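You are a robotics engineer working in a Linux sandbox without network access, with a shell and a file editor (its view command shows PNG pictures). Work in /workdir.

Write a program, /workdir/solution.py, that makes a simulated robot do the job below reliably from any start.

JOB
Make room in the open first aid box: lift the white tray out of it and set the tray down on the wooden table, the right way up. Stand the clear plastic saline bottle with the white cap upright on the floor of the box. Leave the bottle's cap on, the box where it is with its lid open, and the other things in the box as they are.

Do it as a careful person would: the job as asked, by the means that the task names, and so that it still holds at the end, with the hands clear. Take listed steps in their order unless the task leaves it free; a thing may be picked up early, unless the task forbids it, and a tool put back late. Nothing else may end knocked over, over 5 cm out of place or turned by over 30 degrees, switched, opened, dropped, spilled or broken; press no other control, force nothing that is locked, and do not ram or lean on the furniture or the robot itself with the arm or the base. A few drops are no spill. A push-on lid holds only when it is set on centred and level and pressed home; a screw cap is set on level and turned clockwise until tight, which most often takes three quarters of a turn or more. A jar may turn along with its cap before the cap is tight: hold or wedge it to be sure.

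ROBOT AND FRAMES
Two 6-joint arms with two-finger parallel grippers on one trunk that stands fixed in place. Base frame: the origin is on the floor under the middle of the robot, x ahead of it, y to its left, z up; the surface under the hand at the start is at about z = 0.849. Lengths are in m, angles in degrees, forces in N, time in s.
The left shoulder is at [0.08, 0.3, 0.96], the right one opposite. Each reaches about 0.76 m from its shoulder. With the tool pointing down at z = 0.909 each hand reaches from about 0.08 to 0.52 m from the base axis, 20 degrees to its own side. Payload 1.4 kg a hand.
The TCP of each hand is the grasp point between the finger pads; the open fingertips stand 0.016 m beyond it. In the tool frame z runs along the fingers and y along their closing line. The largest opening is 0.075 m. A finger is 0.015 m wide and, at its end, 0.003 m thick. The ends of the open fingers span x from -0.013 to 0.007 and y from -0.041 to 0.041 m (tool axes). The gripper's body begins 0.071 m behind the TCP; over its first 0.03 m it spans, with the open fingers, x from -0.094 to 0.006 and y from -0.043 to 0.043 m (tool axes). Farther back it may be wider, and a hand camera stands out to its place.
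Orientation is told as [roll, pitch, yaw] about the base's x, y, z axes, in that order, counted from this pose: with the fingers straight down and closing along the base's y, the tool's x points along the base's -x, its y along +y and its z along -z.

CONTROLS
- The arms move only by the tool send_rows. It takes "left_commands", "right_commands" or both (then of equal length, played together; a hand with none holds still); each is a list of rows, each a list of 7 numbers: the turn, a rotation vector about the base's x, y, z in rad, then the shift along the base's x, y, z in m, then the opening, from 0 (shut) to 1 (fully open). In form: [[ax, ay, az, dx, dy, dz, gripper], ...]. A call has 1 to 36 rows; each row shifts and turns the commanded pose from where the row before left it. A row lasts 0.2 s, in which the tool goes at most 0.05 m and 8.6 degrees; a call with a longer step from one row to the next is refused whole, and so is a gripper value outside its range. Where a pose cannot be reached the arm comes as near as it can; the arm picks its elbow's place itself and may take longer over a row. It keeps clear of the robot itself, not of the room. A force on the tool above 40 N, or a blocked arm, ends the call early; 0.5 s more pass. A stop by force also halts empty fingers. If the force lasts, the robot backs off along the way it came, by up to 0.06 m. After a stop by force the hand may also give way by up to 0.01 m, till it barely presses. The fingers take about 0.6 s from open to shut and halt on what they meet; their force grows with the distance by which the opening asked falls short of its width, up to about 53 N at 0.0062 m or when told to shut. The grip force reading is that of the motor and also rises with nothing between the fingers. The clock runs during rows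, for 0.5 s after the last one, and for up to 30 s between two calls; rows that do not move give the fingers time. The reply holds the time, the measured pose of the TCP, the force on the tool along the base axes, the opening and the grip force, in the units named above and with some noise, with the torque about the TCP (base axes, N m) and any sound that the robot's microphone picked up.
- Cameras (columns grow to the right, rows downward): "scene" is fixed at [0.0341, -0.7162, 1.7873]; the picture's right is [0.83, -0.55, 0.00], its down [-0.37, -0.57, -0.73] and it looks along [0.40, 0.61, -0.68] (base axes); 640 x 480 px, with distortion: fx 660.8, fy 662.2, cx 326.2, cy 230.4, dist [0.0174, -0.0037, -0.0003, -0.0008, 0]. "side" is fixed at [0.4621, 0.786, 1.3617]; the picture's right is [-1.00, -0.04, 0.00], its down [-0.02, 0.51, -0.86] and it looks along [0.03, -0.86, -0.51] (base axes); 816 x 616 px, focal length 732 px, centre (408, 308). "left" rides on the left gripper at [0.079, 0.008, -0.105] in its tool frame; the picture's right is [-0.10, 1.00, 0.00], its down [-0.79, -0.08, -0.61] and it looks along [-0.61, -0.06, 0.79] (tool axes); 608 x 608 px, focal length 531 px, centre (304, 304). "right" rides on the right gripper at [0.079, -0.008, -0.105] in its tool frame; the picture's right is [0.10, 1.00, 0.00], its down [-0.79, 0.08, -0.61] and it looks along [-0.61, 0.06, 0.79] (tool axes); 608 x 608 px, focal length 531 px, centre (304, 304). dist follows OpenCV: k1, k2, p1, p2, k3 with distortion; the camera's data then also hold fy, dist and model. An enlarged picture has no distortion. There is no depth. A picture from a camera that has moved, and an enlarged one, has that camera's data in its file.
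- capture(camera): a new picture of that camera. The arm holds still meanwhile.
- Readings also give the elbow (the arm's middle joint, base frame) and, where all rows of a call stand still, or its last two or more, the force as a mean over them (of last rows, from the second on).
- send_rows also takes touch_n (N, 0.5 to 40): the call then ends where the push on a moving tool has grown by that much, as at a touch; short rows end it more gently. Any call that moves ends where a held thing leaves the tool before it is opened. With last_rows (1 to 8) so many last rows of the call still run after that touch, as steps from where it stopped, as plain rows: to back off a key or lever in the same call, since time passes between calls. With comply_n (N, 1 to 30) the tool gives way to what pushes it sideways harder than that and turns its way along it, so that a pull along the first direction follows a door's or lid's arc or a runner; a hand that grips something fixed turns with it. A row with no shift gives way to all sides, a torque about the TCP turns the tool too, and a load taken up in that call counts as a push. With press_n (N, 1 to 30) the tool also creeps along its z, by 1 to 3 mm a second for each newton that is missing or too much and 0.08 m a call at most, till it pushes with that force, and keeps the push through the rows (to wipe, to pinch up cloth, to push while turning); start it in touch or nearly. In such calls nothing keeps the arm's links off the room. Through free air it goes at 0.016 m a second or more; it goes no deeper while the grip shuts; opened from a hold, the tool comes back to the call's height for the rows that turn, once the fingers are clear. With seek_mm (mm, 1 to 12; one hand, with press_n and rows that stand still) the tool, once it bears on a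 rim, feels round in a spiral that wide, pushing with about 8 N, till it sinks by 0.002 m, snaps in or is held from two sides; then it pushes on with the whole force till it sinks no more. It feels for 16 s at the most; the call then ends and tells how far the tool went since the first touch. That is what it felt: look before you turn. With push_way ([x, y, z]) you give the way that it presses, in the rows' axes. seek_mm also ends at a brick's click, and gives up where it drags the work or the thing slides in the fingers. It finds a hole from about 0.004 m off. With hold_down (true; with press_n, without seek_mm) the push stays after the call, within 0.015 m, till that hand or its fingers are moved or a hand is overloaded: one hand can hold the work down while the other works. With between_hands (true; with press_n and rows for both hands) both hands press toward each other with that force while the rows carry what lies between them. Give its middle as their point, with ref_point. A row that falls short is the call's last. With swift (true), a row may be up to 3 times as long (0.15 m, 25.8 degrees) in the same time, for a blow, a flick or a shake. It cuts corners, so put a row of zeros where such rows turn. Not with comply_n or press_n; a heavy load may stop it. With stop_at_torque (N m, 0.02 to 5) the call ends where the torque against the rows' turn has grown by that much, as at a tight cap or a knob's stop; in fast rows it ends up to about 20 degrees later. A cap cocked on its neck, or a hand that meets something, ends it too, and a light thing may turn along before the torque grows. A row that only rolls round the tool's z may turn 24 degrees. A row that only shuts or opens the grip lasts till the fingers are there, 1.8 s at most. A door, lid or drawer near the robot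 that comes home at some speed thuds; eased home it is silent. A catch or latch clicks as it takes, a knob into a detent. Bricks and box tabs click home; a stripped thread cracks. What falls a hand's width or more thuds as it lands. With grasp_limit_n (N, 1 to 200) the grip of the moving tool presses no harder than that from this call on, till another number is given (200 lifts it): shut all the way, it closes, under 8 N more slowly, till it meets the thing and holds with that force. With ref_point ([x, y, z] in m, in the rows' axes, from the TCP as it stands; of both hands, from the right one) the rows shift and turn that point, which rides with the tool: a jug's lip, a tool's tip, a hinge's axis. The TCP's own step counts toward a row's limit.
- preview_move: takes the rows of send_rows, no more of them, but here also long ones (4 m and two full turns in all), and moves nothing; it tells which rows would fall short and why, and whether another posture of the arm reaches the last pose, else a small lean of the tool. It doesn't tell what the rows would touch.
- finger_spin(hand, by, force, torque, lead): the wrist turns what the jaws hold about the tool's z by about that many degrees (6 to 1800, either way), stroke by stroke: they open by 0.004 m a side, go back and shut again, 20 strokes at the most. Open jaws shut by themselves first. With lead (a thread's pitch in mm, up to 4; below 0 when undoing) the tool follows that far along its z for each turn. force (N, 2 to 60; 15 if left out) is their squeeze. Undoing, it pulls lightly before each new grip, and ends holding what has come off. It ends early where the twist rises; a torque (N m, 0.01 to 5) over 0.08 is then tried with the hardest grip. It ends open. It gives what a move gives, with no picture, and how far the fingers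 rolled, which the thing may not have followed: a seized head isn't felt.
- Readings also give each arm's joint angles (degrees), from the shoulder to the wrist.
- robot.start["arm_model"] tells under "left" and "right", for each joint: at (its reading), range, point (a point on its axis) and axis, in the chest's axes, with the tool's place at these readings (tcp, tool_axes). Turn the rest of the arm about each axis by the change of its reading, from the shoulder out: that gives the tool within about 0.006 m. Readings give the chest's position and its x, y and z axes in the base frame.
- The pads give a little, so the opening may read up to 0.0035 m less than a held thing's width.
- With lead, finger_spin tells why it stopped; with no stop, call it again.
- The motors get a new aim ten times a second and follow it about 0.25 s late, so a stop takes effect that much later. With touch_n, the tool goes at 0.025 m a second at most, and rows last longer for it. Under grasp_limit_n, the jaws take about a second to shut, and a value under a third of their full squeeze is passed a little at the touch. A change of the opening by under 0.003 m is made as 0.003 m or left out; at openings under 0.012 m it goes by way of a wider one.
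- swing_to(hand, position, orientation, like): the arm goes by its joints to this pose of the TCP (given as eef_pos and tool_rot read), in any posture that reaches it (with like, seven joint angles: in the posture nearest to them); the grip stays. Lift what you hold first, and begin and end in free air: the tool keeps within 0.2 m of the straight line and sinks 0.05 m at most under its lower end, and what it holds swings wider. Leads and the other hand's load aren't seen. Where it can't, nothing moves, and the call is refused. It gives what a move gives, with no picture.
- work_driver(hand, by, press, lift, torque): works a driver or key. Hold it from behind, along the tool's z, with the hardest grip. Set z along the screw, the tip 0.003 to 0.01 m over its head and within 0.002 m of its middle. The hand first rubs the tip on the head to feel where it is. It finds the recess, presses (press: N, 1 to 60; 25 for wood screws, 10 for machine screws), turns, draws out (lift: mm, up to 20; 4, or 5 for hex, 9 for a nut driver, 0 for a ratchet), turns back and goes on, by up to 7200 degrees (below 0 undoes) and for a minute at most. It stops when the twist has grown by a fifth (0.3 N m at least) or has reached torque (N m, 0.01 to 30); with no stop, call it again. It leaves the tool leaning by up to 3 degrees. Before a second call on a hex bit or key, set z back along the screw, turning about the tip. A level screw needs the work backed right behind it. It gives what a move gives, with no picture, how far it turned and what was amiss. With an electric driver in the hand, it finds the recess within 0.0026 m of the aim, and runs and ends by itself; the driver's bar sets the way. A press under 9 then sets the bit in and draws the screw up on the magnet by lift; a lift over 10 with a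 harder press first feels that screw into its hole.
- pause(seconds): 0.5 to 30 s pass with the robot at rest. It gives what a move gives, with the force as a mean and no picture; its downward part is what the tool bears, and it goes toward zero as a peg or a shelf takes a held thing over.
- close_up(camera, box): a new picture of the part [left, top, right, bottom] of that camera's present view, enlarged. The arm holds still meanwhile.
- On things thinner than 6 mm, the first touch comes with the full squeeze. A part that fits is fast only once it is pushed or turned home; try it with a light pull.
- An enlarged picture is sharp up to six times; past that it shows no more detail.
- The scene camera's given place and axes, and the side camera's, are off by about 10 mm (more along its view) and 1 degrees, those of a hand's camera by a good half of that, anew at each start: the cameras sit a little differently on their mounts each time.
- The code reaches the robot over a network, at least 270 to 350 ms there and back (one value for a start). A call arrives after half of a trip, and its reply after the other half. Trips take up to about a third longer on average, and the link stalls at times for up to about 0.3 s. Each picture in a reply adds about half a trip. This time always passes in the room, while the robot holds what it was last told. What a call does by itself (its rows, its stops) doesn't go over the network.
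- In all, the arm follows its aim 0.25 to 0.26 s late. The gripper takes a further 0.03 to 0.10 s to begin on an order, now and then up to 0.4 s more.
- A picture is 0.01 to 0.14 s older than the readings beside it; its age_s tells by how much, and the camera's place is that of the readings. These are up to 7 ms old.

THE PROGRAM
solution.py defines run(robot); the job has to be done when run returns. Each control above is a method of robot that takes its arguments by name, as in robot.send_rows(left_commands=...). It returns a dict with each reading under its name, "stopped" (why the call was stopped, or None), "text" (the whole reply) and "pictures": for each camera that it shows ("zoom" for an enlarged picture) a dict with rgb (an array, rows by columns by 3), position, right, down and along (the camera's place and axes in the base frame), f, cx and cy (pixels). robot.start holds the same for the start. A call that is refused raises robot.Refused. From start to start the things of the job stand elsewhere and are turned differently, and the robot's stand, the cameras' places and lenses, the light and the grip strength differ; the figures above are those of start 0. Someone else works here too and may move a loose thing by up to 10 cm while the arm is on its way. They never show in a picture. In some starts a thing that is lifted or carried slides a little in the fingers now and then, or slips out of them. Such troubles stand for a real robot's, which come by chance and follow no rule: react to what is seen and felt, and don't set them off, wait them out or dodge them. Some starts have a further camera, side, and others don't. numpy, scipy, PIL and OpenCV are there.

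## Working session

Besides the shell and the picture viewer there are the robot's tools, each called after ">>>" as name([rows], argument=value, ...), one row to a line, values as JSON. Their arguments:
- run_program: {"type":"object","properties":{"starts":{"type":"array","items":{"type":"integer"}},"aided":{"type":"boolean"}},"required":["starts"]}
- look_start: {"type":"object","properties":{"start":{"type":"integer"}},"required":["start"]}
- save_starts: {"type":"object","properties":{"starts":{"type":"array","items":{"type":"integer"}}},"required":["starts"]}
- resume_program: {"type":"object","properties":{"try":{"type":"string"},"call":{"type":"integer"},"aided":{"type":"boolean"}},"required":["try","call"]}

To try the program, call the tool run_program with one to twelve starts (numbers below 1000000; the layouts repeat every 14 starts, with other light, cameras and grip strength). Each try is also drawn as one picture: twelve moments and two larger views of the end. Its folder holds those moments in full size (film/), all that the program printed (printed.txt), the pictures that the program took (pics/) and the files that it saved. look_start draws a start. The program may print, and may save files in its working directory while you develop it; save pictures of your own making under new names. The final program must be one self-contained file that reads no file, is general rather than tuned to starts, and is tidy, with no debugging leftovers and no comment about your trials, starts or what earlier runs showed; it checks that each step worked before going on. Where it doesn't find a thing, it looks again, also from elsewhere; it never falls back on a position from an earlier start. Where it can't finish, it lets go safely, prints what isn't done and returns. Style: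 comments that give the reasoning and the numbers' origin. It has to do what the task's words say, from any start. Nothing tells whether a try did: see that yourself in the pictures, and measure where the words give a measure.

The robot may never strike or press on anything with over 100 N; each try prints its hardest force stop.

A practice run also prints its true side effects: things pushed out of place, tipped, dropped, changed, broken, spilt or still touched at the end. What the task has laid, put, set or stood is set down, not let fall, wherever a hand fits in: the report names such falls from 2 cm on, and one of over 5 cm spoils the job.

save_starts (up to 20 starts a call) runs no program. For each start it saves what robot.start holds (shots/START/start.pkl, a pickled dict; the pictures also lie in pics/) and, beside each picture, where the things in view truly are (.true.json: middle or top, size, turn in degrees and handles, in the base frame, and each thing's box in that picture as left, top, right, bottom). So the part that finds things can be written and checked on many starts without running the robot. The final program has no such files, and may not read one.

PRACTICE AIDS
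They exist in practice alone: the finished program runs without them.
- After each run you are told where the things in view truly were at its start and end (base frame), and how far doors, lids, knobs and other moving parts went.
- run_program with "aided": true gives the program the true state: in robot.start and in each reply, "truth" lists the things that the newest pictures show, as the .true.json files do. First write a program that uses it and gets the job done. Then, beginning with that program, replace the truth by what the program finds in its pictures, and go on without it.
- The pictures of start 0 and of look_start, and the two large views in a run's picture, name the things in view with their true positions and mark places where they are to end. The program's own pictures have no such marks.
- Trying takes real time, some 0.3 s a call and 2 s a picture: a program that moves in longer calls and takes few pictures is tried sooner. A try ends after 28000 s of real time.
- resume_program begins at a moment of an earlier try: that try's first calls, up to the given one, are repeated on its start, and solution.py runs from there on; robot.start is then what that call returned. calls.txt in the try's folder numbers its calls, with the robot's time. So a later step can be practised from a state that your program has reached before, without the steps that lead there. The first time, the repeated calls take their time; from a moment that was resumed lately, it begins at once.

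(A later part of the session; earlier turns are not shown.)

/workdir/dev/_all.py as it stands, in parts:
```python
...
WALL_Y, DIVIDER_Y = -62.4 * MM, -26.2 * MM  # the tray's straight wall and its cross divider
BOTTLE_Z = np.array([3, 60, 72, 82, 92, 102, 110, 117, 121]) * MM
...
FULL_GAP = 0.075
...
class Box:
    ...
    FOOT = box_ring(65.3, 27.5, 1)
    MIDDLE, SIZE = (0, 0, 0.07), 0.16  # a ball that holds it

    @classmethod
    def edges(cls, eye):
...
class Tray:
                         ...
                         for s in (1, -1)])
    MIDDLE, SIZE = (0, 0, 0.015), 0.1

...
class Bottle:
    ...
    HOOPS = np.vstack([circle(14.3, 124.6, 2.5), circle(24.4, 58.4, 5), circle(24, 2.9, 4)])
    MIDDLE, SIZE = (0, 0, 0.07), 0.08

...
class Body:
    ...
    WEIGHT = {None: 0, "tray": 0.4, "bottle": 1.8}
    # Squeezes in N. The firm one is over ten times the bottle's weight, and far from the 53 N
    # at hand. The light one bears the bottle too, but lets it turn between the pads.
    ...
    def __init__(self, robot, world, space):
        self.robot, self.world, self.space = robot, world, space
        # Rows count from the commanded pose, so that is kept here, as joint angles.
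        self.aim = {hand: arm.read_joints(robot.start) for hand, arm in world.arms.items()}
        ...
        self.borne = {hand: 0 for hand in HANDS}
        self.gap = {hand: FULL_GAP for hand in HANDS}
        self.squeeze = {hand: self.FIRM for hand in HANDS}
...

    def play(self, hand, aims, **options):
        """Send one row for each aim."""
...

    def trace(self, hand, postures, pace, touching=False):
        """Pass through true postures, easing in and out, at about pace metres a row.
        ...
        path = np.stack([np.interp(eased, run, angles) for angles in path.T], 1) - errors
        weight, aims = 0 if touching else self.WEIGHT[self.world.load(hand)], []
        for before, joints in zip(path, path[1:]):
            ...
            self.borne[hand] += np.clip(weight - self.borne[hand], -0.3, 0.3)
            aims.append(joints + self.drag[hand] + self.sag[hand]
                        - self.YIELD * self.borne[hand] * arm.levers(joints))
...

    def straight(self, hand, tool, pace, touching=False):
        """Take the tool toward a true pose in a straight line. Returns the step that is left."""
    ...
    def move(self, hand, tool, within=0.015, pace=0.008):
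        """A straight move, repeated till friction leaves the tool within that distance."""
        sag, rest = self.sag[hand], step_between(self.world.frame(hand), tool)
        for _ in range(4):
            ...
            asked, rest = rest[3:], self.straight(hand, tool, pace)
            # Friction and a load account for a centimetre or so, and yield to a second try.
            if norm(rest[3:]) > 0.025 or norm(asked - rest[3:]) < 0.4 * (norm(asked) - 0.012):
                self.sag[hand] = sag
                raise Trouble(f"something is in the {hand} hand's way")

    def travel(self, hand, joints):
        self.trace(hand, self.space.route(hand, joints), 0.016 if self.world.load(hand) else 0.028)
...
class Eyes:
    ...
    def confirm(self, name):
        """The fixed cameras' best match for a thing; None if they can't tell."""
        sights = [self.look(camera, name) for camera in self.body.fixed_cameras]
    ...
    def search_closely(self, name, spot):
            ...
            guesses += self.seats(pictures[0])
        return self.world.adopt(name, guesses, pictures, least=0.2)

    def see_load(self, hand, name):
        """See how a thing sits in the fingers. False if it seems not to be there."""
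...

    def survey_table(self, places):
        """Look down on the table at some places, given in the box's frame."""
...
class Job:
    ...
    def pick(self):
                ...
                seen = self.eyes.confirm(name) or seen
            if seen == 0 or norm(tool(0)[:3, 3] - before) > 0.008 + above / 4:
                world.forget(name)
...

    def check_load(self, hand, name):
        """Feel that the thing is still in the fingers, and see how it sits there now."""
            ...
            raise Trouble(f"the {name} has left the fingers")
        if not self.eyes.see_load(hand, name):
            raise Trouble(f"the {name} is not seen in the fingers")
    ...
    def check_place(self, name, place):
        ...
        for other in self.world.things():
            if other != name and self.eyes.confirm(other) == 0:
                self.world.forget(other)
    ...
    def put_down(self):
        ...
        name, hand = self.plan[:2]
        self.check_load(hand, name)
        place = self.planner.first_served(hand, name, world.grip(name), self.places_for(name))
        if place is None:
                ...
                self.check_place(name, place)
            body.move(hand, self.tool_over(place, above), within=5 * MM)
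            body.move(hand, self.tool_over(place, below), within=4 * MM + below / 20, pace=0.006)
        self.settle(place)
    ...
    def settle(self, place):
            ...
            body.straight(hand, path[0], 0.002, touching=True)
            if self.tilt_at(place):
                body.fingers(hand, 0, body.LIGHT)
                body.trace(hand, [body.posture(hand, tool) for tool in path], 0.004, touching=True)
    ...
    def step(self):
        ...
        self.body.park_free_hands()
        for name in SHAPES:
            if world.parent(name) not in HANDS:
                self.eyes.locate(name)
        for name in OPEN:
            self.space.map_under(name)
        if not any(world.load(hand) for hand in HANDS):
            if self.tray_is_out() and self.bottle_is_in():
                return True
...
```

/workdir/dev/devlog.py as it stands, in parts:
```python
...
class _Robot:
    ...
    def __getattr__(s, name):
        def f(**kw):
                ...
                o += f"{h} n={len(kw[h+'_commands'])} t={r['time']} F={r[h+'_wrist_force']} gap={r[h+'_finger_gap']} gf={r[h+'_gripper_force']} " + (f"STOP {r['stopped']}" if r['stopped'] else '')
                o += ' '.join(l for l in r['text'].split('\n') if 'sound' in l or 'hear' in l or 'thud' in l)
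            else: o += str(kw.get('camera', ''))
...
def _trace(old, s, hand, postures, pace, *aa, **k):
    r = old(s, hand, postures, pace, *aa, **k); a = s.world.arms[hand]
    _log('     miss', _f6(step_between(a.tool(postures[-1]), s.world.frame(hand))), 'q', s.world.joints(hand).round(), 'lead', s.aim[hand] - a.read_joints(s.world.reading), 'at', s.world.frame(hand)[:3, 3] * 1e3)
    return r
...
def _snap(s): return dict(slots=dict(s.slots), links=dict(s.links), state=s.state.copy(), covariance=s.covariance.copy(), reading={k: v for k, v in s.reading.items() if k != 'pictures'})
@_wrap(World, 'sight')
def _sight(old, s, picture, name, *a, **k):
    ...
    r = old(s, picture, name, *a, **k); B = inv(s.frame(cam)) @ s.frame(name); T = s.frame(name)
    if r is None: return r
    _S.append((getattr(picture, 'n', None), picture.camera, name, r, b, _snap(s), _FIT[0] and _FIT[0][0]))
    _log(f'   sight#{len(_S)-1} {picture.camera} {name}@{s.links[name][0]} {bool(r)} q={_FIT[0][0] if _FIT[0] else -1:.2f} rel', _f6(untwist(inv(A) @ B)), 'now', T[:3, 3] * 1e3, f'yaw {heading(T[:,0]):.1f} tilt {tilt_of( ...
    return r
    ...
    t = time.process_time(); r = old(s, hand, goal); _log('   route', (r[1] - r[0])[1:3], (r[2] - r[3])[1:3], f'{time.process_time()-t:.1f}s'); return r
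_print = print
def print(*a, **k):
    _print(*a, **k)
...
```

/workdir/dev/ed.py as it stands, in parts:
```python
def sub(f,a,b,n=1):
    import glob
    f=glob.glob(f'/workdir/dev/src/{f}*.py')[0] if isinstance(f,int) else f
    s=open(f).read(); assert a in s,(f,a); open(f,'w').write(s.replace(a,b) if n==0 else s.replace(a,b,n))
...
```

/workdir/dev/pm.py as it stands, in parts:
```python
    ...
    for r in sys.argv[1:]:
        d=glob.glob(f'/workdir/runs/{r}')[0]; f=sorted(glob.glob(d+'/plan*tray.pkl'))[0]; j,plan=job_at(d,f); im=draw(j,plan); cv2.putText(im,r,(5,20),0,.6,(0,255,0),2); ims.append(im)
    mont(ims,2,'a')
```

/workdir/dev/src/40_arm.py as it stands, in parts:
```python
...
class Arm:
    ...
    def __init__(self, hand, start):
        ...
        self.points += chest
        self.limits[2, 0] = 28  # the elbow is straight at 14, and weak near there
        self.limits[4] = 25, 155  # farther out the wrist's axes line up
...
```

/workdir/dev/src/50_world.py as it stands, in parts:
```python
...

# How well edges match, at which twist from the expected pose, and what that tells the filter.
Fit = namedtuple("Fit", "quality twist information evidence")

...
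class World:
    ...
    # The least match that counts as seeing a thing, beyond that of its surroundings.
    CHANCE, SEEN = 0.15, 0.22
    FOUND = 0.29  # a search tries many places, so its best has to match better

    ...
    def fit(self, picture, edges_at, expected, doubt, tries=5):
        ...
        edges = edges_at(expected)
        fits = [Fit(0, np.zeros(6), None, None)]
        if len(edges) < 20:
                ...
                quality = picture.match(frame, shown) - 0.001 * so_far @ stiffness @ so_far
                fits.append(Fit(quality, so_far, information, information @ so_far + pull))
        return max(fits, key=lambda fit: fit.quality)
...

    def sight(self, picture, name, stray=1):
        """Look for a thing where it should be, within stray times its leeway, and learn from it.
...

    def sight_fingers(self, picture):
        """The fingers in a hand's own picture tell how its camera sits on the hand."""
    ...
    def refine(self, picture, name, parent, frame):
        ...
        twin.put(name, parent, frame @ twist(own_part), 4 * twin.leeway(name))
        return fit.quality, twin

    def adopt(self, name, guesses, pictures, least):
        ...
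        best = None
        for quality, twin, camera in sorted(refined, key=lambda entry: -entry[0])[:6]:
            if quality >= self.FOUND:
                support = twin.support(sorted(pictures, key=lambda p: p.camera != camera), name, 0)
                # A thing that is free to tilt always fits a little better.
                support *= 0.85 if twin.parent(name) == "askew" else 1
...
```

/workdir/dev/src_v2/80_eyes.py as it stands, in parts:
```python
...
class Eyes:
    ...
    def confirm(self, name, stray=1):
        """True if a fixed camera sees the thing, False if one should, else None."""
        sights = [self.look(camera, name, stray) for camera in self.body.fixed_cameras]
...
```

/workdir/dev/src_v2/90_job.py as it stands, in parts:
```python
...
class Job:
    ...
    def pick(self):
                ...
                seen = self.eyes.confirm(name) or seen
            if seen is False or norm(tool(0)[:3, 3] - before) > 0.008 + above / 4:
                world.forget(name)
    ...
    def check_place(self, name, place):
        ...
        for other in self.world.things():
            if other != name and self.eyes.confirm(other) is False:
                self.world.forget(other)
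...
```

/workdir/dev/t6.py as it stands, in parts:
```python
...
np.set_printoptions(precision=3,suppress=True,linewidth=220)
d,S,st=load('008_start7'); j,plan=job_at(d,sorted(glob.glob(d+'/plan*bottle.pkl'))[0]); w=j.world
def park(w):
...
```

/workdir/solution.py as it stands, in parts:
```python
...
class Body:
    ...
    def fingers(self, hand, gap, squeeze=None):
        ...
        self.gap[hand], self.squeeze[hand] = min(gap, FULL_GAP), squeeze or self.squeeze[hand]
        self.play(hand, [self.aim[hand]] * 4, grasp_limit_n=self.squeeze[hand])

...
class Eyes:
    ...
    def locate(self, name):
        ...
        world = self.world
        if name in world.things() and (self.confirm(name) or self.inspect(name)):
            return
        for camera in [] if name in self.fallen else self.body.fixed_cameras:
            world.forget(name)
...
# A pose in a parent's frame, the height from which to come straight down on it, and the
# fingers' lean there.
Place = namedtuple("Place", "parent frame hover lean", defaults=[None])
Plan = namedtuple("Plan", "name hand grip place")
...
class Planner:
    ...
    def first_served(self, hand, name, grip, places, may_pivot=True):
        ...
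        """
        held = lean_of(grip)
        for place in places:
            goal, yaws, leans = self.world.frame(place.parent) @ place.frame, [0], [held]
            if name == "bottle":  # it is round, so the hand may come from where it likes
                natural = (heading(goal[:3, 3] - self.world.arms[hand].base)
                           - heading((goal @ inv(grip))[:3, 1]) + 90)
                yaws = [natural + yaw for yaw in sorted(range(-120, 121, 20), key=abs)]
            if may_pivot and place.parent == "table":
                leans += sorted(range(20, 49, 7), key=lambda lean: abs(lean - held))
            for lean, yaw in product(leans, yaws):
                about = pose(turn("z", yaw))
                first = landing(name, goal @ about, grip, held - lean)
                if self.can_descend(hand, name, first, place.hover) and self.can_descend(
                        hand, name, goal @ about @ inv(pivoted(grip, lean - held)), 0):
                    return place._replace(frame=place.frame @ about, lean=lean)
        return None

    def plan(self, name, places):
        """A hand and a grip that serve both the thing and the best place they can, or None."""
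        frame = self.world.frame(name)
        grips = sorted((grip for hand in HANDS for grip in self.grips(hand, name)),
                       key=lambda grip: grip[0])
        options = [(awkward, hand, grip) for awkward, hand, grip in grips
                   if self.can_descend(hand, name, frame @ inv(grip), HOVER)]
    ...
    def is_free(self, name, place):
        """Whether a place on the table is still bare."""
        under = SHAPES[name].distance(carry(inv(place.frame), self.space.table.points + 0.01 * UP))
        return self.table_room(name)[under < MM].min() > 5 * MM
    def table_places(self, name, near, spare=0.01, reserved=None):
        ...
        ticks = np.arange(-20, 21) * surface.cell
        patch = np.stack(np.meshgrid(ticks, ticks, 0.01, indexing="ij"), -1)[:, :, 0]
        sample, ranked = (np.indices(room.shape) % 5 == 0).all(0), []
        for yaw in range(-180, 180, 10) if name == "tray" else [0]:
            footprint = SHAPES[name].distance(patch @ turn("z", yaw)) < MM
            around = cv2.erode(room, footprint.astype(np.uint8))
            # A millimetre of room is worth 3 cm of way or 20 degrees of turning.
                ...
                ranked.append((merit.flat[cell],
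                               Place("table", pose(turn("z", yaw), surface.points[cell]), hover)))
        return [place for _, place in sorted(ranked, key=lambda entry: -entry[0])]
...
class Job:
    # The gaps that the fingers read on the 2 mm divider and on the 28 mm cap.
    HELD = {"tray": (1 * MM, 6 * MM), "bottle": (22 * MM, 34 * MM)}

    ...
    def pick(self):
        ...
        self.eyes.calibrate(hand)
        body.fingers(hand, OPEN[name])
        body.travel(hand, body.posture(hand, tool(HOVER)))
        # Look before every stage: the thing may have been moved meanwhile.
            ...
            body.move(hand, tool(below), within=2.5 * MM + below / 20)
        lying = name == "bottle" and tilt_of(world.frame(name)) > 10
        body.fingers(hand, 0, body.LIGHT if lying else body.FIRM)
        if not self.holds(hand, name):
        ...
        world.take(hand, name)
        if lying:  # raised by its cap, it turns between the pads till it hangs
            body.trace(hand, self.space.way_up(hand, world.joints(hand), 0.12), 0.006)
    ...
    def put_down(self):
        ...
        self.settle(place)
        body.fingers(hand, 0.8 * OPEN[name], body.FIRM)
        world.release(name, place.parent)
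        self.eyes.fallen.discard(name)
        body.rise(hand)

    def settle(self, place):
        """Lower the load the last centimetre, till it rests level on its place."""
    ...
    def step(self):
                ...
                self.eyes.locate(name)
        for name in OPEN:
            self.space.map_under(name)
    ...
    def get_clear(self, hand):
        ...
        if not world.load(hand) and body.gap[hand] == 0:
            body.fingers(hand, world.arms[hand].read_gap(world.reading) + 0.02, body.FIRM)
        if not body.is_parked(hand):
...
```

```bash
cd /workdir/dev; python3 - <<'EOF'
import pickle
st=pickle.load(open('/workdir/runs/010_start2/c000.pkl','rb'))[2]; print(st['arm_model']['left']['range'],st['arm_model']['right']['range'])
EOF
grep "box@\|PLAN\|PRINT" ../runs/010_start7/log.txt | cut -c1-150 | awk 'NR<4||NR%3==0' | head -20; sed -n '/left the tool;/,/no grip/p' ../runs/010_start7/log.txt | grep "bottle@\|PLAN" | cut -c1-150
cat > /tmp/e.py <<'EOF'
import sys; sys.path.insert(0,'/workdir/dev')
from ed import *
sub(40,'''        self.limits[2, 0] = 28''','''        self.limits += 4, -4  # the command leads the joint, and must stay within range too
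        self.limits[2, 0] = 28''')
between(70,'        # Rows count from','        self.gap = ','''        # Rows count from the commanded pose, so that is kept here.
        self.command = {hand: arm.tool(arm.read_joints(robot.start))
                        for hand, arm in world.arms.items()}
        # The command leads the joints for friction and for the weight borne. What the tool
        # still misses by is learnt as a trim.
        self.drag, self.trim = ({hand: np.zeros(6) for hand in HANDS} for _ in range(2))
        self.borne = {hand: 0 for hand in HANDS}
''')
between(70,'    def play(self','    def trace(self','''    def command_for(self, hand, joints):
        """The pose to command so that the joints come to read these angles."""
        arm = self.world.arms[hand]
        lead = self.drag[hand] - self.YIELD * self.borne[hand] * arm.levers(joints)
        return stepped(arm.tool(joints + lead), self.trim[hand])

    def play(self, hand, commands, **options):
        """Send one row for each commanded pose."""
        for first in range(0, len(commands), 36):
            poses = [self.command[hand], *commands[first:first + 36]]
            rows = [[*step_between(a, b).tolist(), float(self.gap[hand] / FULL_GAP)]
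                    for a, b in zip(poses, poses[1:])]
            try:
                reply = self.robot.send_rows(**{f"{hand}_commands": rows}, **options)
            except self.robot.Refused as refusal:
                raise Trouble(f"a move was refused: {refusal}") from refusal
            self.world.follow(reply)
            self.command[hand] = poses[-1]
            if reply["stopped"] or "out of reach" in reply["text"]:
                # The robot then counts on from where the arm has got to.
                self.trim[hand] = np.zeros(6)
                self.command[hand] = self.command_for(hand, self.world.arms[hand].read_joints(reply))
                raise Trouble(reply["stopped"] or f"the {hand} arm fell short")

''')
sub(70,'weight, aims = 0 if','weight, commands = 0 if')
between(70,'''            aims.append(joints''','''    def straight''','''            commands.append(self.command_for(hand, joints))
        self.play(hand, commands + commands[-1:])
        miss = step_between(self.world.frame(hand), poses[-1])
        if norm(miss[3:]) > 0.03:  # friction and a load account for a centimetre or so
            raise Trouble(f"something is in the {hand} hand's way")
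        if not touching:  # part of a miss is chance, so only part of it is learnt
            self.trim[hand] = np.clip(self.trim[hand] + 0.7 * miss, -self.TRIM, self.TRIM)

''')
sub(70,'''    # Squeezes in N.''','''    TRIM = np.repeat([0.05, 0.015], 3)  # at most, in rad and m: a blocked arm must not push on
    # Squeezes in N.''')
sub(70,'sag, rest = self.sag[hand], step','trim, rest = self.trim[hand], step')
between(70,'''            # Friction and a load account for a centimetre or so, and''','''                raise Trouble(f"something is in the {hand} hand's way")

    def travel''','''            if norm(asked - rest[3:]) < 0.4 * (norm(asked) - 0.012):  # it has hardly moved
                self.trim[hand] = trim
''')
# support weighted by the amount of edge seen
sub(50,'''# How well edges match, at which twist from the expected pose, and what that tells the filter.
Fit = namedtuple("Fit", "quality twist information evidence")''','''# How well how many edge points match, at which twist from the expected pose, and what that
# tells the filter.
Fit = namedtuple("Fit", "quality count twist information evidence")''')
sub(50,'Fit(0, np.zeros(6), None, None)','Fit(0, len(edges), np.zeros(6), None, None)')
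sub(50,'''fits.append(Fit(quality, so_far, information, information @ so_far + pull))''','''evidence = information @ so_far + pull
                fits.append(Fit(quality, len(shown), so_far, information, evidence))''')
between(50,'    def sight(self','    def sight_fingers','''    def weigh(self, picture, name, stray):
        """Look for a thing where it should be, within stray times its leeway, and learn from it.

        Returns the weight of evidence: above 0 if the thing is seen, below 0 if it isn't there,
        0 if the picture can't tell. A good and full view gives about 0.3.
        """
        # A small piece of outline would match something else. A hand's camera is so near
        # that less of it will do.
        if self.share(picture, name) < (0.2 if picture.camera in HANDS else 0.4):
            return 0
        expected, slopes = self.predict(picture, name)
        leeway = stray ** 2 * self.leeway(name)
        doubt = 2 * slopes @ self.covariance @ slopes.T + self.SIGHT_NOISE + leeway
        fit = self.fit_thing(picture, name, expected, doubt, 8)
        excess = fit.quality - (self.FOUND if name == "box" else self.SEEN)
        if excess > 0:
            self.learn(name, slopes, fit, leeway)
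        return excess * fit.count / SHAPES[name].POINTS

    def sight(self, picture, name, stray=1):
        """True if the thing is seen, False if it isn't there, None if the picture can't tell."""
        weight = self.weigh(picture, name, stray)
        return bool(weight > 0) if weight else None

    def weigh_all(self, pictures, name, stray):
        """The same for pictures of one moment. Once one has shown the thing, it has no leeway."""
        weights = []
        for picture in pictures:
            weights.append(self.weigh(picture, name, stray * (max(weights, default=0) <= 0)))
        return weights

''')
sub(50,'    CHANCE, SEEN = 0.15, 0.22\n','    SEEN = 0.21\n')
sub(50,'''        return fit.quality, twin
''','''        return (fit.quality >= self.FOUND) * (fit.quality - self.SEEN) * fit.count, twin
''')
between(50,'''        for quality, twin, camera in sorted(refined''','''                # A thing that is free to tilt''','''        for merit, twin, camera in sorted(refined, key=lambda entry: -entry[0])[:6]:
            if merit > 0:
                in_order = sorted(pictures, key=lambda picture: picture.camera != camera)
                support = sum(twin.weigh_all(in_order, name, stray=0))
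''')
sub(20,'''    MIDDLE, SIZE = (0, 0, 0.07), 0.16  # a ball that holds it''','''    MIDDLE, SIZE = (0, 0, 0.07), 0.16  # a ball that holds it
    POINTS = 400  # edge points in a full view, about''')
sub(20,'''    MIDDLE, SIZE = (0, 0, 0.015), 0.1''','''    MIDDLE, SIZE, POINTS = (0, 0, 0.015), 0.1, 330''')
sub(20,'''    MIDDLE, SIZE = (0, 0, 0.07), 0.08''','''    MIDDLE, SIZE, POINTS = (0, 0, 0.07), 0.08, 200''')
sub(80,'''"""The fixed cameras' best match for a thing; None if they can't tell."""''','''"""True if a fixed camera sees the thing, False if one should, else None."""''')
sub(80,'least=0.2)','least=0.12)')
between(80,'    def see_load','    def survey_table','''    def see_load(self, hand, name, pressed=0):
        """See how a thing sits in the fingers. False if it seems not to be there.

        It may have turned toward hanging, or by as many degrees as it has been pressed round.
        """
        world = self.world
        pictures = [self.picture_of(camera, name) for camera in (hand, *self.body.fixed_cameras)]
        twin = world.twin()
        weights = twin.weigh_all(pictures, name, stray=1)
        if min(weights) < 0 or sum(weights) < 0.1:
            grip = world.grip(name)
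            down, middle = -world.frame(hand)[2, :3], carry(grip, SHAPES[name].MIDDLE)
            swing = pressed or heading((middle[::2] @ down[::2], np.cross(middle, down)[1]))
            frames = [shifted(world.frame(hand) @ pivoted(grip, degrees), -slide * UP)
                      for degrees in np.linspace(0, swing, int(abs(swing) / 8) + 1)
                      for slide in (2 * MM, 10 * MM)]
            if world.adopt(name, list(product(pictures, [hand], frames)), pictures,
                           least=max(1.2 * sum(weights), 0) + 0.03):
                return True
        if sum(weights) >= 0:
            world.become(twin)
        return sum(weights) >= 0

''')
sub(90,'seen == 0','seen is False')
sub(90,'self.eyes.confirm(other) == 0','self.eyes.confirm(other) is False')
sub(90,'def check_load(self, hand, name):','def check_load(self, hand, name, pressed=0):')
sub(90,'see_load(hand, name):','see_load(hand, name, pressed):')
sub(90,'''            body.move(hand, self.tool_over(place, above), within=5 * MM)
''','''            if norm(step_between(world.frame(hand), self.tool_over(place, above))[3:]) > 0.03:
                raise Trouble(f"the {name} has slid so far that its way must be planned anew")
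            body.move(hand, self.tool_over(place, above), within=5 * MM)
''')
sub(90,'''            if self.tilt_at(place):
''','''            tilt = self.tilt_at(place)
            if tilt:
''')
sub(90,'''            self.check_load(hand, name)
            rest =''','''            self.check_load(hand, name, pressed=-tilt)
            rest =''')
sub(90,'''        for name in SHAPES:
            if world.parent(name) not in HANDS:
                self.eyes.locate(name)
''','''        holding = any(world.load(hand) for hand in HANDS)
        for name in SHAPES:
            if not holding or name not in world.things():
                self.eyes.locate(name)
''')
sub(90,'''        if not any(world.load(hand) for hand in HANDS):
''','''        if not holding:
''')
D='/workdir/dev/devlog.py'
sub(D,"'lead', s.aim[hand] - a.read_joints(s.world.reading)","'trim', _f6(s.trim[hand])")
sub(D,"@_wrap(World, 'sight')","@_wrap(World, 'weigh')")
sub(D,"if r is None: return r","if not r: return r")
sub(D,"{bool(r)} q=","{r:+.2f} q=")
sub(D,"name, r, b, _snap","name, r > 0, b, _snap")
sub(D,"'sound' in l or 'hear' in l or 'thud' in l","'out of' in l or 'hear' in l or 'short' in l")
EOF
python3 /tmp/e.py; ./mk.sh dev; python3 -c "
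from lib import *
for n,s in SHAPES.items(): print(n,[len(s.edges(np.array(e))) for e in ((-.3,-.6,.8),(-.1,0,.4),(0,.7,.4))])"
```

```text
[[-148.0, 173.0], [-88.0, 118.0], [0.0, 0.0], [2.0, 175.0], [-88.0, 88.0], [2.0, 178.0], [-118.0, 118.0]] [[-148.0, 173.0], [-88.0, 118.0], [0.0, 0.0], [2.0, 175.0], [-88.0, 88.0], [2.0, 178.0], [-118.0, 118.0]]
   sight#0 scene box@table True q=0.52 rel [ -0.8  -0.4  -0.5  -5.6  -9.8 -12.4] now [530.8  67.5 842.2] yaw -6.9 tilt 0.1
   sight#1 scene box@table True q=0.52 rel [ -0.9  -0.4  -0.2  -4.2 -23.1 -12.4] now [531.   75.7 843.4] yaw -7.2 tilt 0.0
   sight#2 scene box@table True q=0.52 rel [ -0.8  -0.4   0.5  -8.8 -11.2 -12.4] now [532.9  68.2 842.6] yaw -6.9 tilt 0.1
   sight#5 scene box@table True q=0.45 rel [ 0.  -0.1  0.3 -0.3  0.   0.1] now [530.6  67.2 842.5] yaw -6.5 tilt 0.1
   sight#18 right box@table True q=0.54 rel [ 1.3 -3.2  2.   5.7 17.1 15.6] now [526.8  69.8 849.5] yaw -6.4 tilt 0.1
   sight#29 side box@table True q=0.60 rel [-0.  -0.   0.1  0.   1.2 -0.1] now [526.5  67.1 857.2] yaw -5.8 tilt 0.1
   sight#49 side box@table True q=0.60 rel [-0.  -0.   0.  -0.   0.6 -0. ] now [521.8  66.  858. ] yaw -5.8 tilt 0.1
PLAN bottle places=10 ('left', 60, array([ -0.,   0., 129.]), 'box', array([-6., 72.,  3.]), 0, 0.145) 0.2s errors [ 0.  -0.6 -0.2  2.1 -0.3  2.1] [-1
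   sight#59 side box@table True q=0.60 rel [-0.  -0.   0.  -0.   0.4 -0. ] now [522.2  64.9 857.5] yaw -6.1 tilt 0.1
   sight#77 scene box@table True q=0.61 rel [-0.   0.   0.  -0.  -0.1 -0.1] now [522.1  65.4 856.9] yaw -6.1 tilt 0.1
PRINT Trouble: no grip and place go together.
PLAN bottle places=157 None 0.2s errors [-0.1  0.  -0.2  2.1 -0.3  1.9] [-1.3 -0.9  1.1  1.9 -1.5  0.7]
   sight#88 side box@table True q=0.60 rel [-0.  -0.   0.  -0.   0.2 -0. ] now [522.5  65.3 857.2] yaw -6.0 tilt 0.1
   sight#92 scene box@table True q=0.61 rel [-0.   0.   0.  -0.  -0.1 -0.1] now [522.5  65.2 857.3] yaw -6.0 tilt 0.1
PRINT Trouble: no grip and place go together.
PLAN bottle places=159 None 0.2s errors [-0.1  0.  -0.2  2.1 -0.2  1.9] [-1.3 -1.   1.1  1.9 -1.5  0.7]
PRINT calls 165 real 405s cpu 75s
   sight#61 right bottle@table True q=0.47 rel [ 0.8 -0.1 -0.1  1.6 -0.1  3. ] now [ 378.7 -264.2  882.5] yaw 53.1 tilt 90.0
   sight#62 scene bottle@table True q=0.50 rel [-0.4  0.2  0.   1.5  2.1  5.8] now [ 384.5 -265.2  881.9] yaw 53.5 tilt 90.0
   sight#63 side bottle@table True q=0.52 rel [ 0.1 -0.   0.  -0.1 -1.2  0.2] now [ 384.1 -266.1  881.3] yaw 53.4 tilt 90.0
   sight#64 right bottle@table True q=0.47 rel [ 0.8 -0.1 -0.1  1.4 -0.7 -1.6] now [ 379.2 -264.5  882.5] yaw 53.1 tilt 90.0
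   sight#65 scene bottle@table True q=0.50 rel [-0.4  0.2  0.   1.5  2.1  5.3] now [ 384.6 -265.3  881.9] yaw 53.5 tilt 90.0
   sight#66 side bottle@table True q=0.52 rel [ 0.1 -0.   0.  -0.1 -1.2  0.2] now [ 384.2 -266.2  881.3] yaw 53.4 tilt 90.0
   sight#67 scene bottle@table True q=0.36 rel [ 0.1  0.  -0.  -0.1  0.4  1.6] now [ 487.6 -433.5  882.5] yaw -82.4 tilt 90.0
   sight#68 right bottle@table True q=0.33 rel [-1.4  0.9 -0.3 -6.6 -3.7 11.4] now [ 486.7 -434.4  881.9] yaw -82.8 tilt 90.0
   sight#69 scene bottle@table True q=0.35 rel [ 0.5  4.4 -0.  -2.3  0.4 22. ] now [ 258.2 -220.4  882.4] yaw -0.6 tilt 90.0
   sight#70 right bottle@table False q=0.17 rel [ 0.  0.  0.  0. -0.  0.] now [ 258.2 -220.4  882.4] yaw -0.6 tilt 90.0
   sight#71 side bottle@table False q=0.14 rel [ 0. -0.  0.  0. -0.  0.] now [ 258.2 -220.4  882.4] yaw -0.6 tilt 90.0
   sight#72 side bottle@table True q=0.29 rel [-0.2  1.2 -0.  -1.8 -0.1  6.3] now [225.4 -99.  882.6] yaw 5.1 tilt 90.0
   sight#73 side bottle@table False q=0.19 rel [ 0. -0.  0.  0.  0.  0.] now [ 225.8 -332.7  882.5] yaw 7.4 tilt 90.0
   sight#74 right bottle@table False q=0.08 rel [-0.  0.  0. -0. -0.  0.] now [ 225.8 -332.7  882.5] yaw 7.4 tilt 90.0
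   sight#75 scene bottle@table False q=0.19 rel [-0.  0.  0. -0.  0.  0.] now [ 225.8 -332.7  882.5] yaw 7.4 tilt 90.0
   sight#76 right bottle@table True q=0.51 rel [ 0.   0.5 -0.3 -0.4 -2.1 -3.4] now [ 383.5 -266.   880.8] yaw 53.4 tilt 90.0
PLAN bottle places=157 None 0.2s errors [-0.1  0.  -0.2  2.1 -0.3  1.9] [-1.3 -0.9  0.9  1.7 -1.4  0.8]
1966 ../solution.py
box [344, 436, 342]
tray [349, 295, 312]
bottle [200, 181, 200]
```

```bash
cd /workdir/dev; cat > /tmp/e.py <<'EOF'
import sys; sys.path.insert(0,'/workdir/dev')
from ed import *
between(85,"# The fingers' opening round","def landing",'''

def is_lying(name, frame):
    return name == "bottle" and tilt_of(frame) > 10


def by_the_body(name, grip):
    return name == "bottle" and inv(grip)[2, 3] < 0.1


''')
between(85,'    def grips(self','    def first_served','''    def opening(self, name, grip):
        """The fingers' gap for going round a thing."""
        if name == "tray":
            return 0.028  # its narrow compartment is 35 mm wide
        width = 2 * (BOTTLE_RADIUS if by_the_body(name, grip) else CAP_RADIUS)
        # A fallen bottle tends to roll till it touches something, which leaves little room.
        return width + (0.011 if is_lying(name, self.world.frame(name)) else 0.024)

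    def holds(self, hand, name):
        """Ways to hold a thing: the tool's yaw, lean and place on it, and how poor each is."""
        frame = self.world.frame(name)
        if name == "tray":
            # Pinched in the middle of its straight wall, the tray has no wish to turn between
            # the pads. The cross divider takes less reach. The tips stay 4 mm off the floor.
            pinches = (0, WALL_Y), (-12, WALL_Y), (-30, DIVIDER_Y), (-42, DIVIDER_Y)
            for (x, y), lean in product(pinches, range(0, 69, 4)):
                for yaw, way in ((0, 1), (180, -1)):
                    yield yaw, lean, (x * way * MM, y, 23.5 * MM), abs(lean - 25) - 2 * x
            return

        def cap(lean):  # the pad's reach down the cap changes with the lean
            return UP * np.interp(lean, (-90, 30, 60), (0.138, 0.133, 0.129))

        if not is_lying(name, frame):  # only the cap stands out of the box
            toward = heading(frame[:3, :3].T @ (frame[:3, 3] - self.world.arms[hand].base))
            for off, lean in product(range(-40, 41, 20), range(25, 76, 5)):
                yield toward + off, lean, cap(lean), lean
            return
        for roll, way, lean in product(range(-40, 41, 10), (0, 180), range(-140, 141, 10)):
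            yaw = heading(frame[2]) + way + roll
            if -90 <= lean <= 120:  # beyond, the fingers or the camera would touch the body
                yield yaw, lean, cap(lean), abs(roll)
            if -140 <= lean <= -50 or 50 <= lean <= 140:
                for z in (0.06, 0.03):
                    yield yaw, lean, UP * z, abs(roll) + 100

    def grips(self, hand, name):
        """The grips with which the hand can come down on a thing, each with how awkward it is."""
        frame = self.world.frame(name)
        for yaw, lean, at, poor in self.holds(hand, name):
            tool = frame @ pose(tool_axes(yaw, lean), at)
            if is_lying(name, frame):  # if the fingers don't close level, the lower one needs room
                tool = tool @ pose(at=-0.018 * abs(tool[2, 1]) * UP)
            grip = inv(tool) @ frame
            if self.can_descend(hand, name, grip, tool, HOVER):
                wrist = self.world.arms[hand].joints(tool)[4:]
                yield poor + norm(wrist - (90, 0)) / 3, hand, grip

    def can_descend(self, hand, name, grip, tool, hover):
        """Whether the tool can come straight down on a pose, with a little reach to spare."""
        arm = self.world.arms[hand]
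        top = shifted(tool, UP * hover)
        if arm.joints(top, 2) is None or arm.joints(top @ pose(turn("y", 3))) is None:
            return False
        path = [arm.joints(shifted(tool, UP * z), 2) for z in np.linspace(0, hover, 5)]
        if any(joints is None for joints in path):
            return False
        # The balls stand 2 mm proud of the fingertips, which has to do for a fallen bottle.
        margin = 0 if is_lying(name, self.world.frame(name)) else 5 * MM
        return self.space.clearance(hand, path, self.opening(name, grip), but=[name]) > margin

''')
between(85,'''                first = landing(''','''                    return place._replace''','''                first = landing(name, goal @ about, grip, held - lean)
                last = goal @ about @ inv(pivoted(grip, lean - held))
                if (self.can_descend(hand, name, grip, first, place.hover)
                        and self.can_descend(hand, name, grip, last, 0)):
''')
EOF
python3 /tmp/e.py; cat > t9.py <<'EOF'
from pm import *
np.set_printoptions(precision=0,suppress=True,linewidth=220)
rng=np.random.default_rng(1); tot=np.zeros(3)
for r in sys.argv[1:]:
    d=glob.glob(f'/workdir/runs/{r}')[0]; fs=sorted(glob.glob(d+'/plan*bottle.pkl'))
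    if not fs: print(r,'none'); continue
    o=[]
    for yaw in range(0,360,20):
        j,_=job_at(d,fs[0]); w=j.world; P=j.planner; j.space.map_under('bottle'); at=(inv(w.frame('table'))@w.frame('bottle'))[:3,3]*(1,1,0)
        axes=turn('z',yaw)@turn('y',90); F=None; roll=rng.normal()*0.04
        for s in np.linspace(0,roll,20):
            G=w.frame('table')@pose(axes,at+UP*BOTTLE_RADIUS+axes[:,1]*s)
            z=np.linspace(0.01,0.135,20); B=carry(G,z[:,None]*UP); rad=np.maximum(np.interp(z,BOTTLE_Z,BOTTLE_R),CAP_RADIUS)
            if (j.space.things_distance(B,['bottle'])-rad).min()<-.001 or j.space.table.room_at(B).min()<0.01: break
            F=G
        if F is None: continue
        w.put('bottle','table',F,0); j.space.map_under('bottle')
        g=[x for h in HANDS for x in P.grips(h,'bottle')]; nc=sum(not by_the_body('bottle',x[2]) for x in g); k=0 if nc else 1 if g else 2; tot[k]+=1
        o.append(f'{yaw}:{nc if nc else "B" if g else "X"}')
    print(r,at*1e3,' '.join(o))
print(tot)
EOF
export OMP_NUM_THREADS=1 OPENBLAS_NUM_THREADS=1; time python3 t9.py 008_start{1,6} 009_start{3,5,9,10,11} 010_start{2,4,7,8,12,13}
```

```text
008_start1 [ 357. -192.    0.] 0:12 20:B 40:B 60:B 80:8 260:10 280:33 300:10 320:11 340:14
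008_start6 [461. -68.  -0.] 0:2 220:16 240:26 260:27 280:43 300:23 320:13 340:4
009_start3 [ 487. -219.   -0.] 60:6 80:9 180:40 200:41 220:31
009_start5 [ 419. -168.   -0.] 0:9 20:4 260:60 280:30 300:29 320:20 340:18
009_start9 [364. -18.  -0.] 0:24 20:7 40:7 60:23 80:37 100:33 260:37 280:48 300:60 320:35 340:26
009_start10 [ 491. -193.    0.] 0:3 20:B 60:2 80:8 100:5 120:52 140:38 160:35 200:16 220:27 240:33
009_start11 [ 391. -176.   -0.] 0:12 20:12 40:6 60:B 80:1 100:7 260:7 280:8 300:29 320:16 340:24
010_start2 [410. -24.  -0.] 100:X 260:5 280:17 300:38 320:19 340:12
010_start4 [ 503. -185.   -0.] 0:2 20:B 220:26 240:25 260:53 280:41 300:19 320:9 340:6
010_start7 [ 388. -236.   -0.] 20:10 40:6 60:7 80:48 100:58 120:54 220:12 240:28 320:23 340:19
010_start8 [ 444. -221.   -0.] 140:2 160:6 180:36 200:35 220:31
010_start12 [ 439. -255.   -0.] 0:12 20:10 40:B 60:B 80:B 100:1 240:33 260:45 280:32 300:24 320:20 340:19
010_start13 [367. -51.   0.] 20:2 40:2 60:28 80:56
[99.  9.  1.]
real	4m43.626s
user	4m41.188s
sys	0m2.171s
```

```bash
cd /workdir/dev; cat > /tmp/e.py <<'EOF'
import sys; sys.path.insert(0,'/workdir/dev')
from ed import *
between(85,'''        held = lean_of(grip)
        for place in places:''','    def plan(self','''        held = lean_of(grip)
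        for place in places:
            if is_lying(name, place.frame) != by_the_body(name, grip):
                continue
            goal, yaws, leans = self.world.frame(place.parent) @ place.frame, [0], [held]
            if name == "bottle":  # it is round, so the hand may come from where it likes
                natural = (heading(goal[:3, 3] - self.world.arms[hand].base)
                           - heading((goal @ inv(grip))[:3, 1]) + 90)
                yaws = [natural + yaw for yaw in sorted(range(-180, 180, 20), key=abs)]
            stands_free = place.parent == "table" and not is_lying(name, place.frame)
            if may_pivot and stands_free:
                leans += sorted(range(20, 49, 7), key=lambda lean: abs(lean - held))
            for lean, yaw in product(leans, yaws):
                about = pose(turn("z", yaw))
                first = landing(name, goal @ about, grip, held - lean)
                last = goal @ about @ inv(pivoted(grip, lean - held))
                if (self.can_descend(hand, name, grip, first, place.hover)
                        and self.can_descend(hand, name, grip, last, 0)):
                    return Place(place.parent, place.frame @ about, place.hover,
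                                 lean if stands_free else None)
        return None

''')
sub(85,'''and the
# fingers' lean there.''','''and the
# fingers' lean once the load stands level there, if it may land tilted.''')
sub(85,'''np.meshgrid(ticks, ticks, 0.01,''','''np.meshgrid(ticks, ticks, 0.02,''')
sub(85,'''        for yaw in range(-180, 180, 10) if name == "tray" else [0]:
            footprint = SHAPES[name].distance(patch @ turn("z", yaw)) < MM
''','''        ways = [(yaw, pose()) for yaw in range(-180, 180, 10)]
        if name == "bottle":  # upright, or else laid with its cap toward the robot
            laid = pose(turn("y", -90), (BOTTLE_HEIGHT / 2, 0, BOTTLE_RADIUS))
            ways = [(0, pose()), *((yaw, laid) for yaw in range(-60, 61, 30))]
        for yaw, attitude in ways:
            attitude = pose(turn("z", yaw)) @ attitude
            footprint = SHAPES[name].distance(carry(inv(attitude), patch)) < MM
''')
sub(85,'''Place("table", pose(turn("z", yaw), surface.points[cell]), hover)''','''Place("table", shifted(attitude, surface.points[cell]), hover)''')
sub(85,'''self.space.table.points + 0.01 * UP''','''self.space.table.points + 0.02 * UP''')
sub(90,'''on the 2 mm divider and on the 28 mm cap.''','''on a 2 mm wall, and on the 28 mm cap or the 49 mm body.''')
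sub(90,'34 * MM)}','54 * MM)}')
sub(90,'''        body.fingers(hand, OPEN[name])
''','''        body.fingers(hand, self.planner.opening(name, grip))
''')
sub(90,'''lying = name == "bottle" and tilt_of(world.frame(name)) > 10''','''to_hang = is_lying(name, world.frame(name)) and not by_the_body(name, grip)''')
sub(90,'LIGHT if lying else','LIGHT if to_hang else')
sub(90,'if lying:  #','if to_hang:  #')
sub(90,'''        body.fingers(hand, 0.8 * OPEN[name], body.FIRM)
        world.release(name, place.parent)
        self.eyes.fallen.discard(name)
''','''        self.let_go(hand)
        if is_lying(name, place.frame):  # it may roll
            world.forget(name)
        else:
            world.release(name, place.parent)
            self.eyes.fallen.discard(name)
''')
sub(90,'''    def settle(self''','''    def let_go(self, hand):
        self.body.fingers(hand, self.world.arms[hand].read_gap(self.world.reading) + 0.018)

    def settle(self''')
sub(90,'''body.fingers(hand, world.arms[hand].read_gap(world.reading) + 0.02, body.FIRM)''','self.let_go(hand)')
sub(90,'for name in OPEN:','for name in ("tray", "bottle"):')
sub(70,'[self.aim[hand]] * 4','[self.command[hand]] * 4')
sub(80,'''        if name in world.things() and (self.confirm(name) or self.inspect(name)):
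            return
''','''        if name in world.things() and (self.confirm(name) or self.inspect(name)):
            return
''')
D='/workdir/dev/devlog.py'
sub(D,"_print = print\n",'''@_wrap(Job, 'pick')
def _pick(old, s):
    old(s)
    # practice only: let the load go once, to exercise the recovery
    if s.plan.name in INJECT:
        INJECT.remove(s.plan.name); h = s.plan.hand; rng = np.random.default_rng(int(s.world.reading['time'] * 10)); b = s.body
        a = rng.uniform(0, 6.28); v = np.r_[np.cos(a), np.sin(a), 0.3] * rng.uniform(0.002, 0.008)
        if s.plan.name == 'bottle':
            a = rng.uniform(-1.9, 1.9); H = hinge((-np.sin(a), np.cos(a), 0), b.command[h][:3, 3], 4)
            b.play(h, [shifted(np.linalg.matrix_power(H, k) @ b.command[h], -UP * 0.01 * k) for k in range(1, 5)]); v = 0 * v
        b.gap[h] = s.world.arms[h].read_gap(s.world.reading) + 0.014
        with suppress(Trouble): b.play(h, [shifted(b.command[h], v * k) for k in range(1, 5)])
        with suppress(Trouble): b.fingers(h, 0)
        print('injected drop of', s.plan.name)
_print = print
''')
EOF
python3 /tmp/e.py; cat > mk.sh <<'EOF'
#!/bin/bash
# mk.sh [dev|noside|final] [things to drop on purpose]
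cd /workdir/dev
cat src/*.py > ../solution.py
if [ "$1" != final ]; then
  if [ "$1" = noside ]; then echo "NOSIDE=True" >> ../solution.py; else echo "NOSIDE=False" >> ../solution.py; fi
  echo "INJECT='$2'.split()" >> ../solution.py
  cat devlog.py >> ../solution.py
fi
python3 -m py_compile ../solution.py && wc -l ../solution.py
EOF
./mk.sh dev; grep -n "OPEN\|\.aim\|\.sag" ../solution.py; python3 -c "import pyflakes" ; cat > t10.py <<'EOF'
from pm import *
np.set_printoptions(precision=0,suppress=True,linewidth=220)
d=glob.glob(f'/workdir/runs/{sys.argv[1]}')[0]; j,_=job_at(d,sorted(glob.glob(d+'/plan*bottle.pkl'))[int(sys.argv[2])]); P=j.planner; t=time.time()
p=P.plan('bottle',P.table_places('bottle',j.handy_spot(),.02)); print(p and (p.hand,lean_of(p.grip),inv(p.grip)[:3,3]*1e3,p.place.frame[:3,3]*1e3,tilt_of(p.place.frame)),time.time()-t)
EOF
export OMP_NUM_THREADS=1 OPENBLAS_NUM_THREADS=1; python3 t10.py 010_start7 1
```

```text
2024 ../solution.pyTraceback (most recent call last):
  File "<string>", line 1, in <module>
    import pyflakes
ModuleNotFoundError: No module named 'pyflakes'
Traceback (most recent call last):
  File "/workdir/dev/t10.py", line 4, in <module>
    p=P.plan('bottle',P.table_places('bottle',j.handy_spot(),.02)); print(p and (p.hand,lean_of(p.grip),inv(p.grip)[:3,3]*1e3,p.place.frame[:3,3]*1e3,tilt_of(p.place.frame)),time.time()-t)
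  File "/workdir/dev/_all.py", line 1610, in plan
    if self.can_descend(hand, name, frame @ inv(grip), HOVER)]
       ~~~~~~~~~~~~~~~~^^^^^^^^^^^^^^^^^^^^^^^^^^^^^^^^^^^^^^
TypeError: Planner.can_descend() missing 1 required positional argument: 'hover'
```

```bash
cd /workdir/dev; cat > /tmp/e.py <<'EOF'
import sys; sys.path.insert(0,'/workdir/dev')
from ed import *
between(85,'''        grips = sorted((grip for hand''','''        good = [''','''        options = sorted((option for hand in HANDS for option in self.grips(hand, name)),
                         key=lambda option: option[0])
''')
EOF
python3 /tmp/e.py; ./mk.sh dev; export OMP_NUM_THREADS=1 OPENBLAS_NUM_THREADS=1; python3 t10.py 010_start7 1;  python3 t8.py 008_start{1,6,7} 009_start{2,3,4,5,8,9,10,11,12,13}
```

```text
2022 ../solution.py
('right', np.float64(90.0), array([-0.,  0., 30.]), array([ 410., -116.,   24.]), np.float64(90.0)) 1.2286224365234375
008_start1 737 ('left', 48, array([  0. , -62.4,  23.5]), array([545., 290.,   0.]), 0, 0.06) 0.7
008_start6 43 ('left', 40, array([-30. , -26.2,  23.5]), array([440.,  60.,   0.]), -90, 0.15650000000000003) 0.3
008_start7 277 ('left', 24, array([-30. , -26.2,  23.5]), array([435., 300.,   0.]), 0, 0.06) 1.4
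009_start2 235 None 4.2
009_start2 768 ('left', 20, array([-12. , -62.4,  23.5]), array([480., 405.,   0.]), -90, 0.06) 1.1
009_start3 136 ('left', 36, array([-12. , -62.4,  23.5]), array([410., -85.,   0.]), -10, 0.06) 0.2
009_start4 4 None 0.2
009_start4 288 ('left', 36, array([-12. , -62.4,  23.5]), array([455., -75.,   0.]), -50, 0.15650000000000003) 0.4
009_start5 1398 ('right', 44, array([  0. , -62.4,  23.5]), array([ 510., -270.,    0.]), 10, 0.06) 1.5
009_start8 116 ('left', 36, array([ -0. , -62.4,  23.5]), array([415., -80.,   0.]), -10, 0.06) 0.3
009_start9 2497 ('left', 48, array([-12. , -62.4,  23.5]), array([520., -35.,   0.]), 0, 0.06) 0.4
009_start10 811 ('left', 28, array([  0. , -62.4,  23.5]), array([435., 375.,   0.]), -70, 0.06) 0.2
009_start11 322 ('left', 28, array([  0. , -62.4,  23.5]), array([400., 335.,   0.]), -80, 0.06) 0.4
009_start12 0 None 0.2
009_start12 522 ('left', 48, array([-12. , -62.4,  23.5]), array([700., 250.,   0.]), -50, 0.06) 1.2
009_start13 970 ('left', 40, array([ -0. , -62.4,  23.5]), array([ 500., -120.,    0.]), -70, 0.06) 0.3
```

```bash
cd /workdir/dev; ./mk.sh dev "tray bottle"
```

```text
2022 ../solution.py
```

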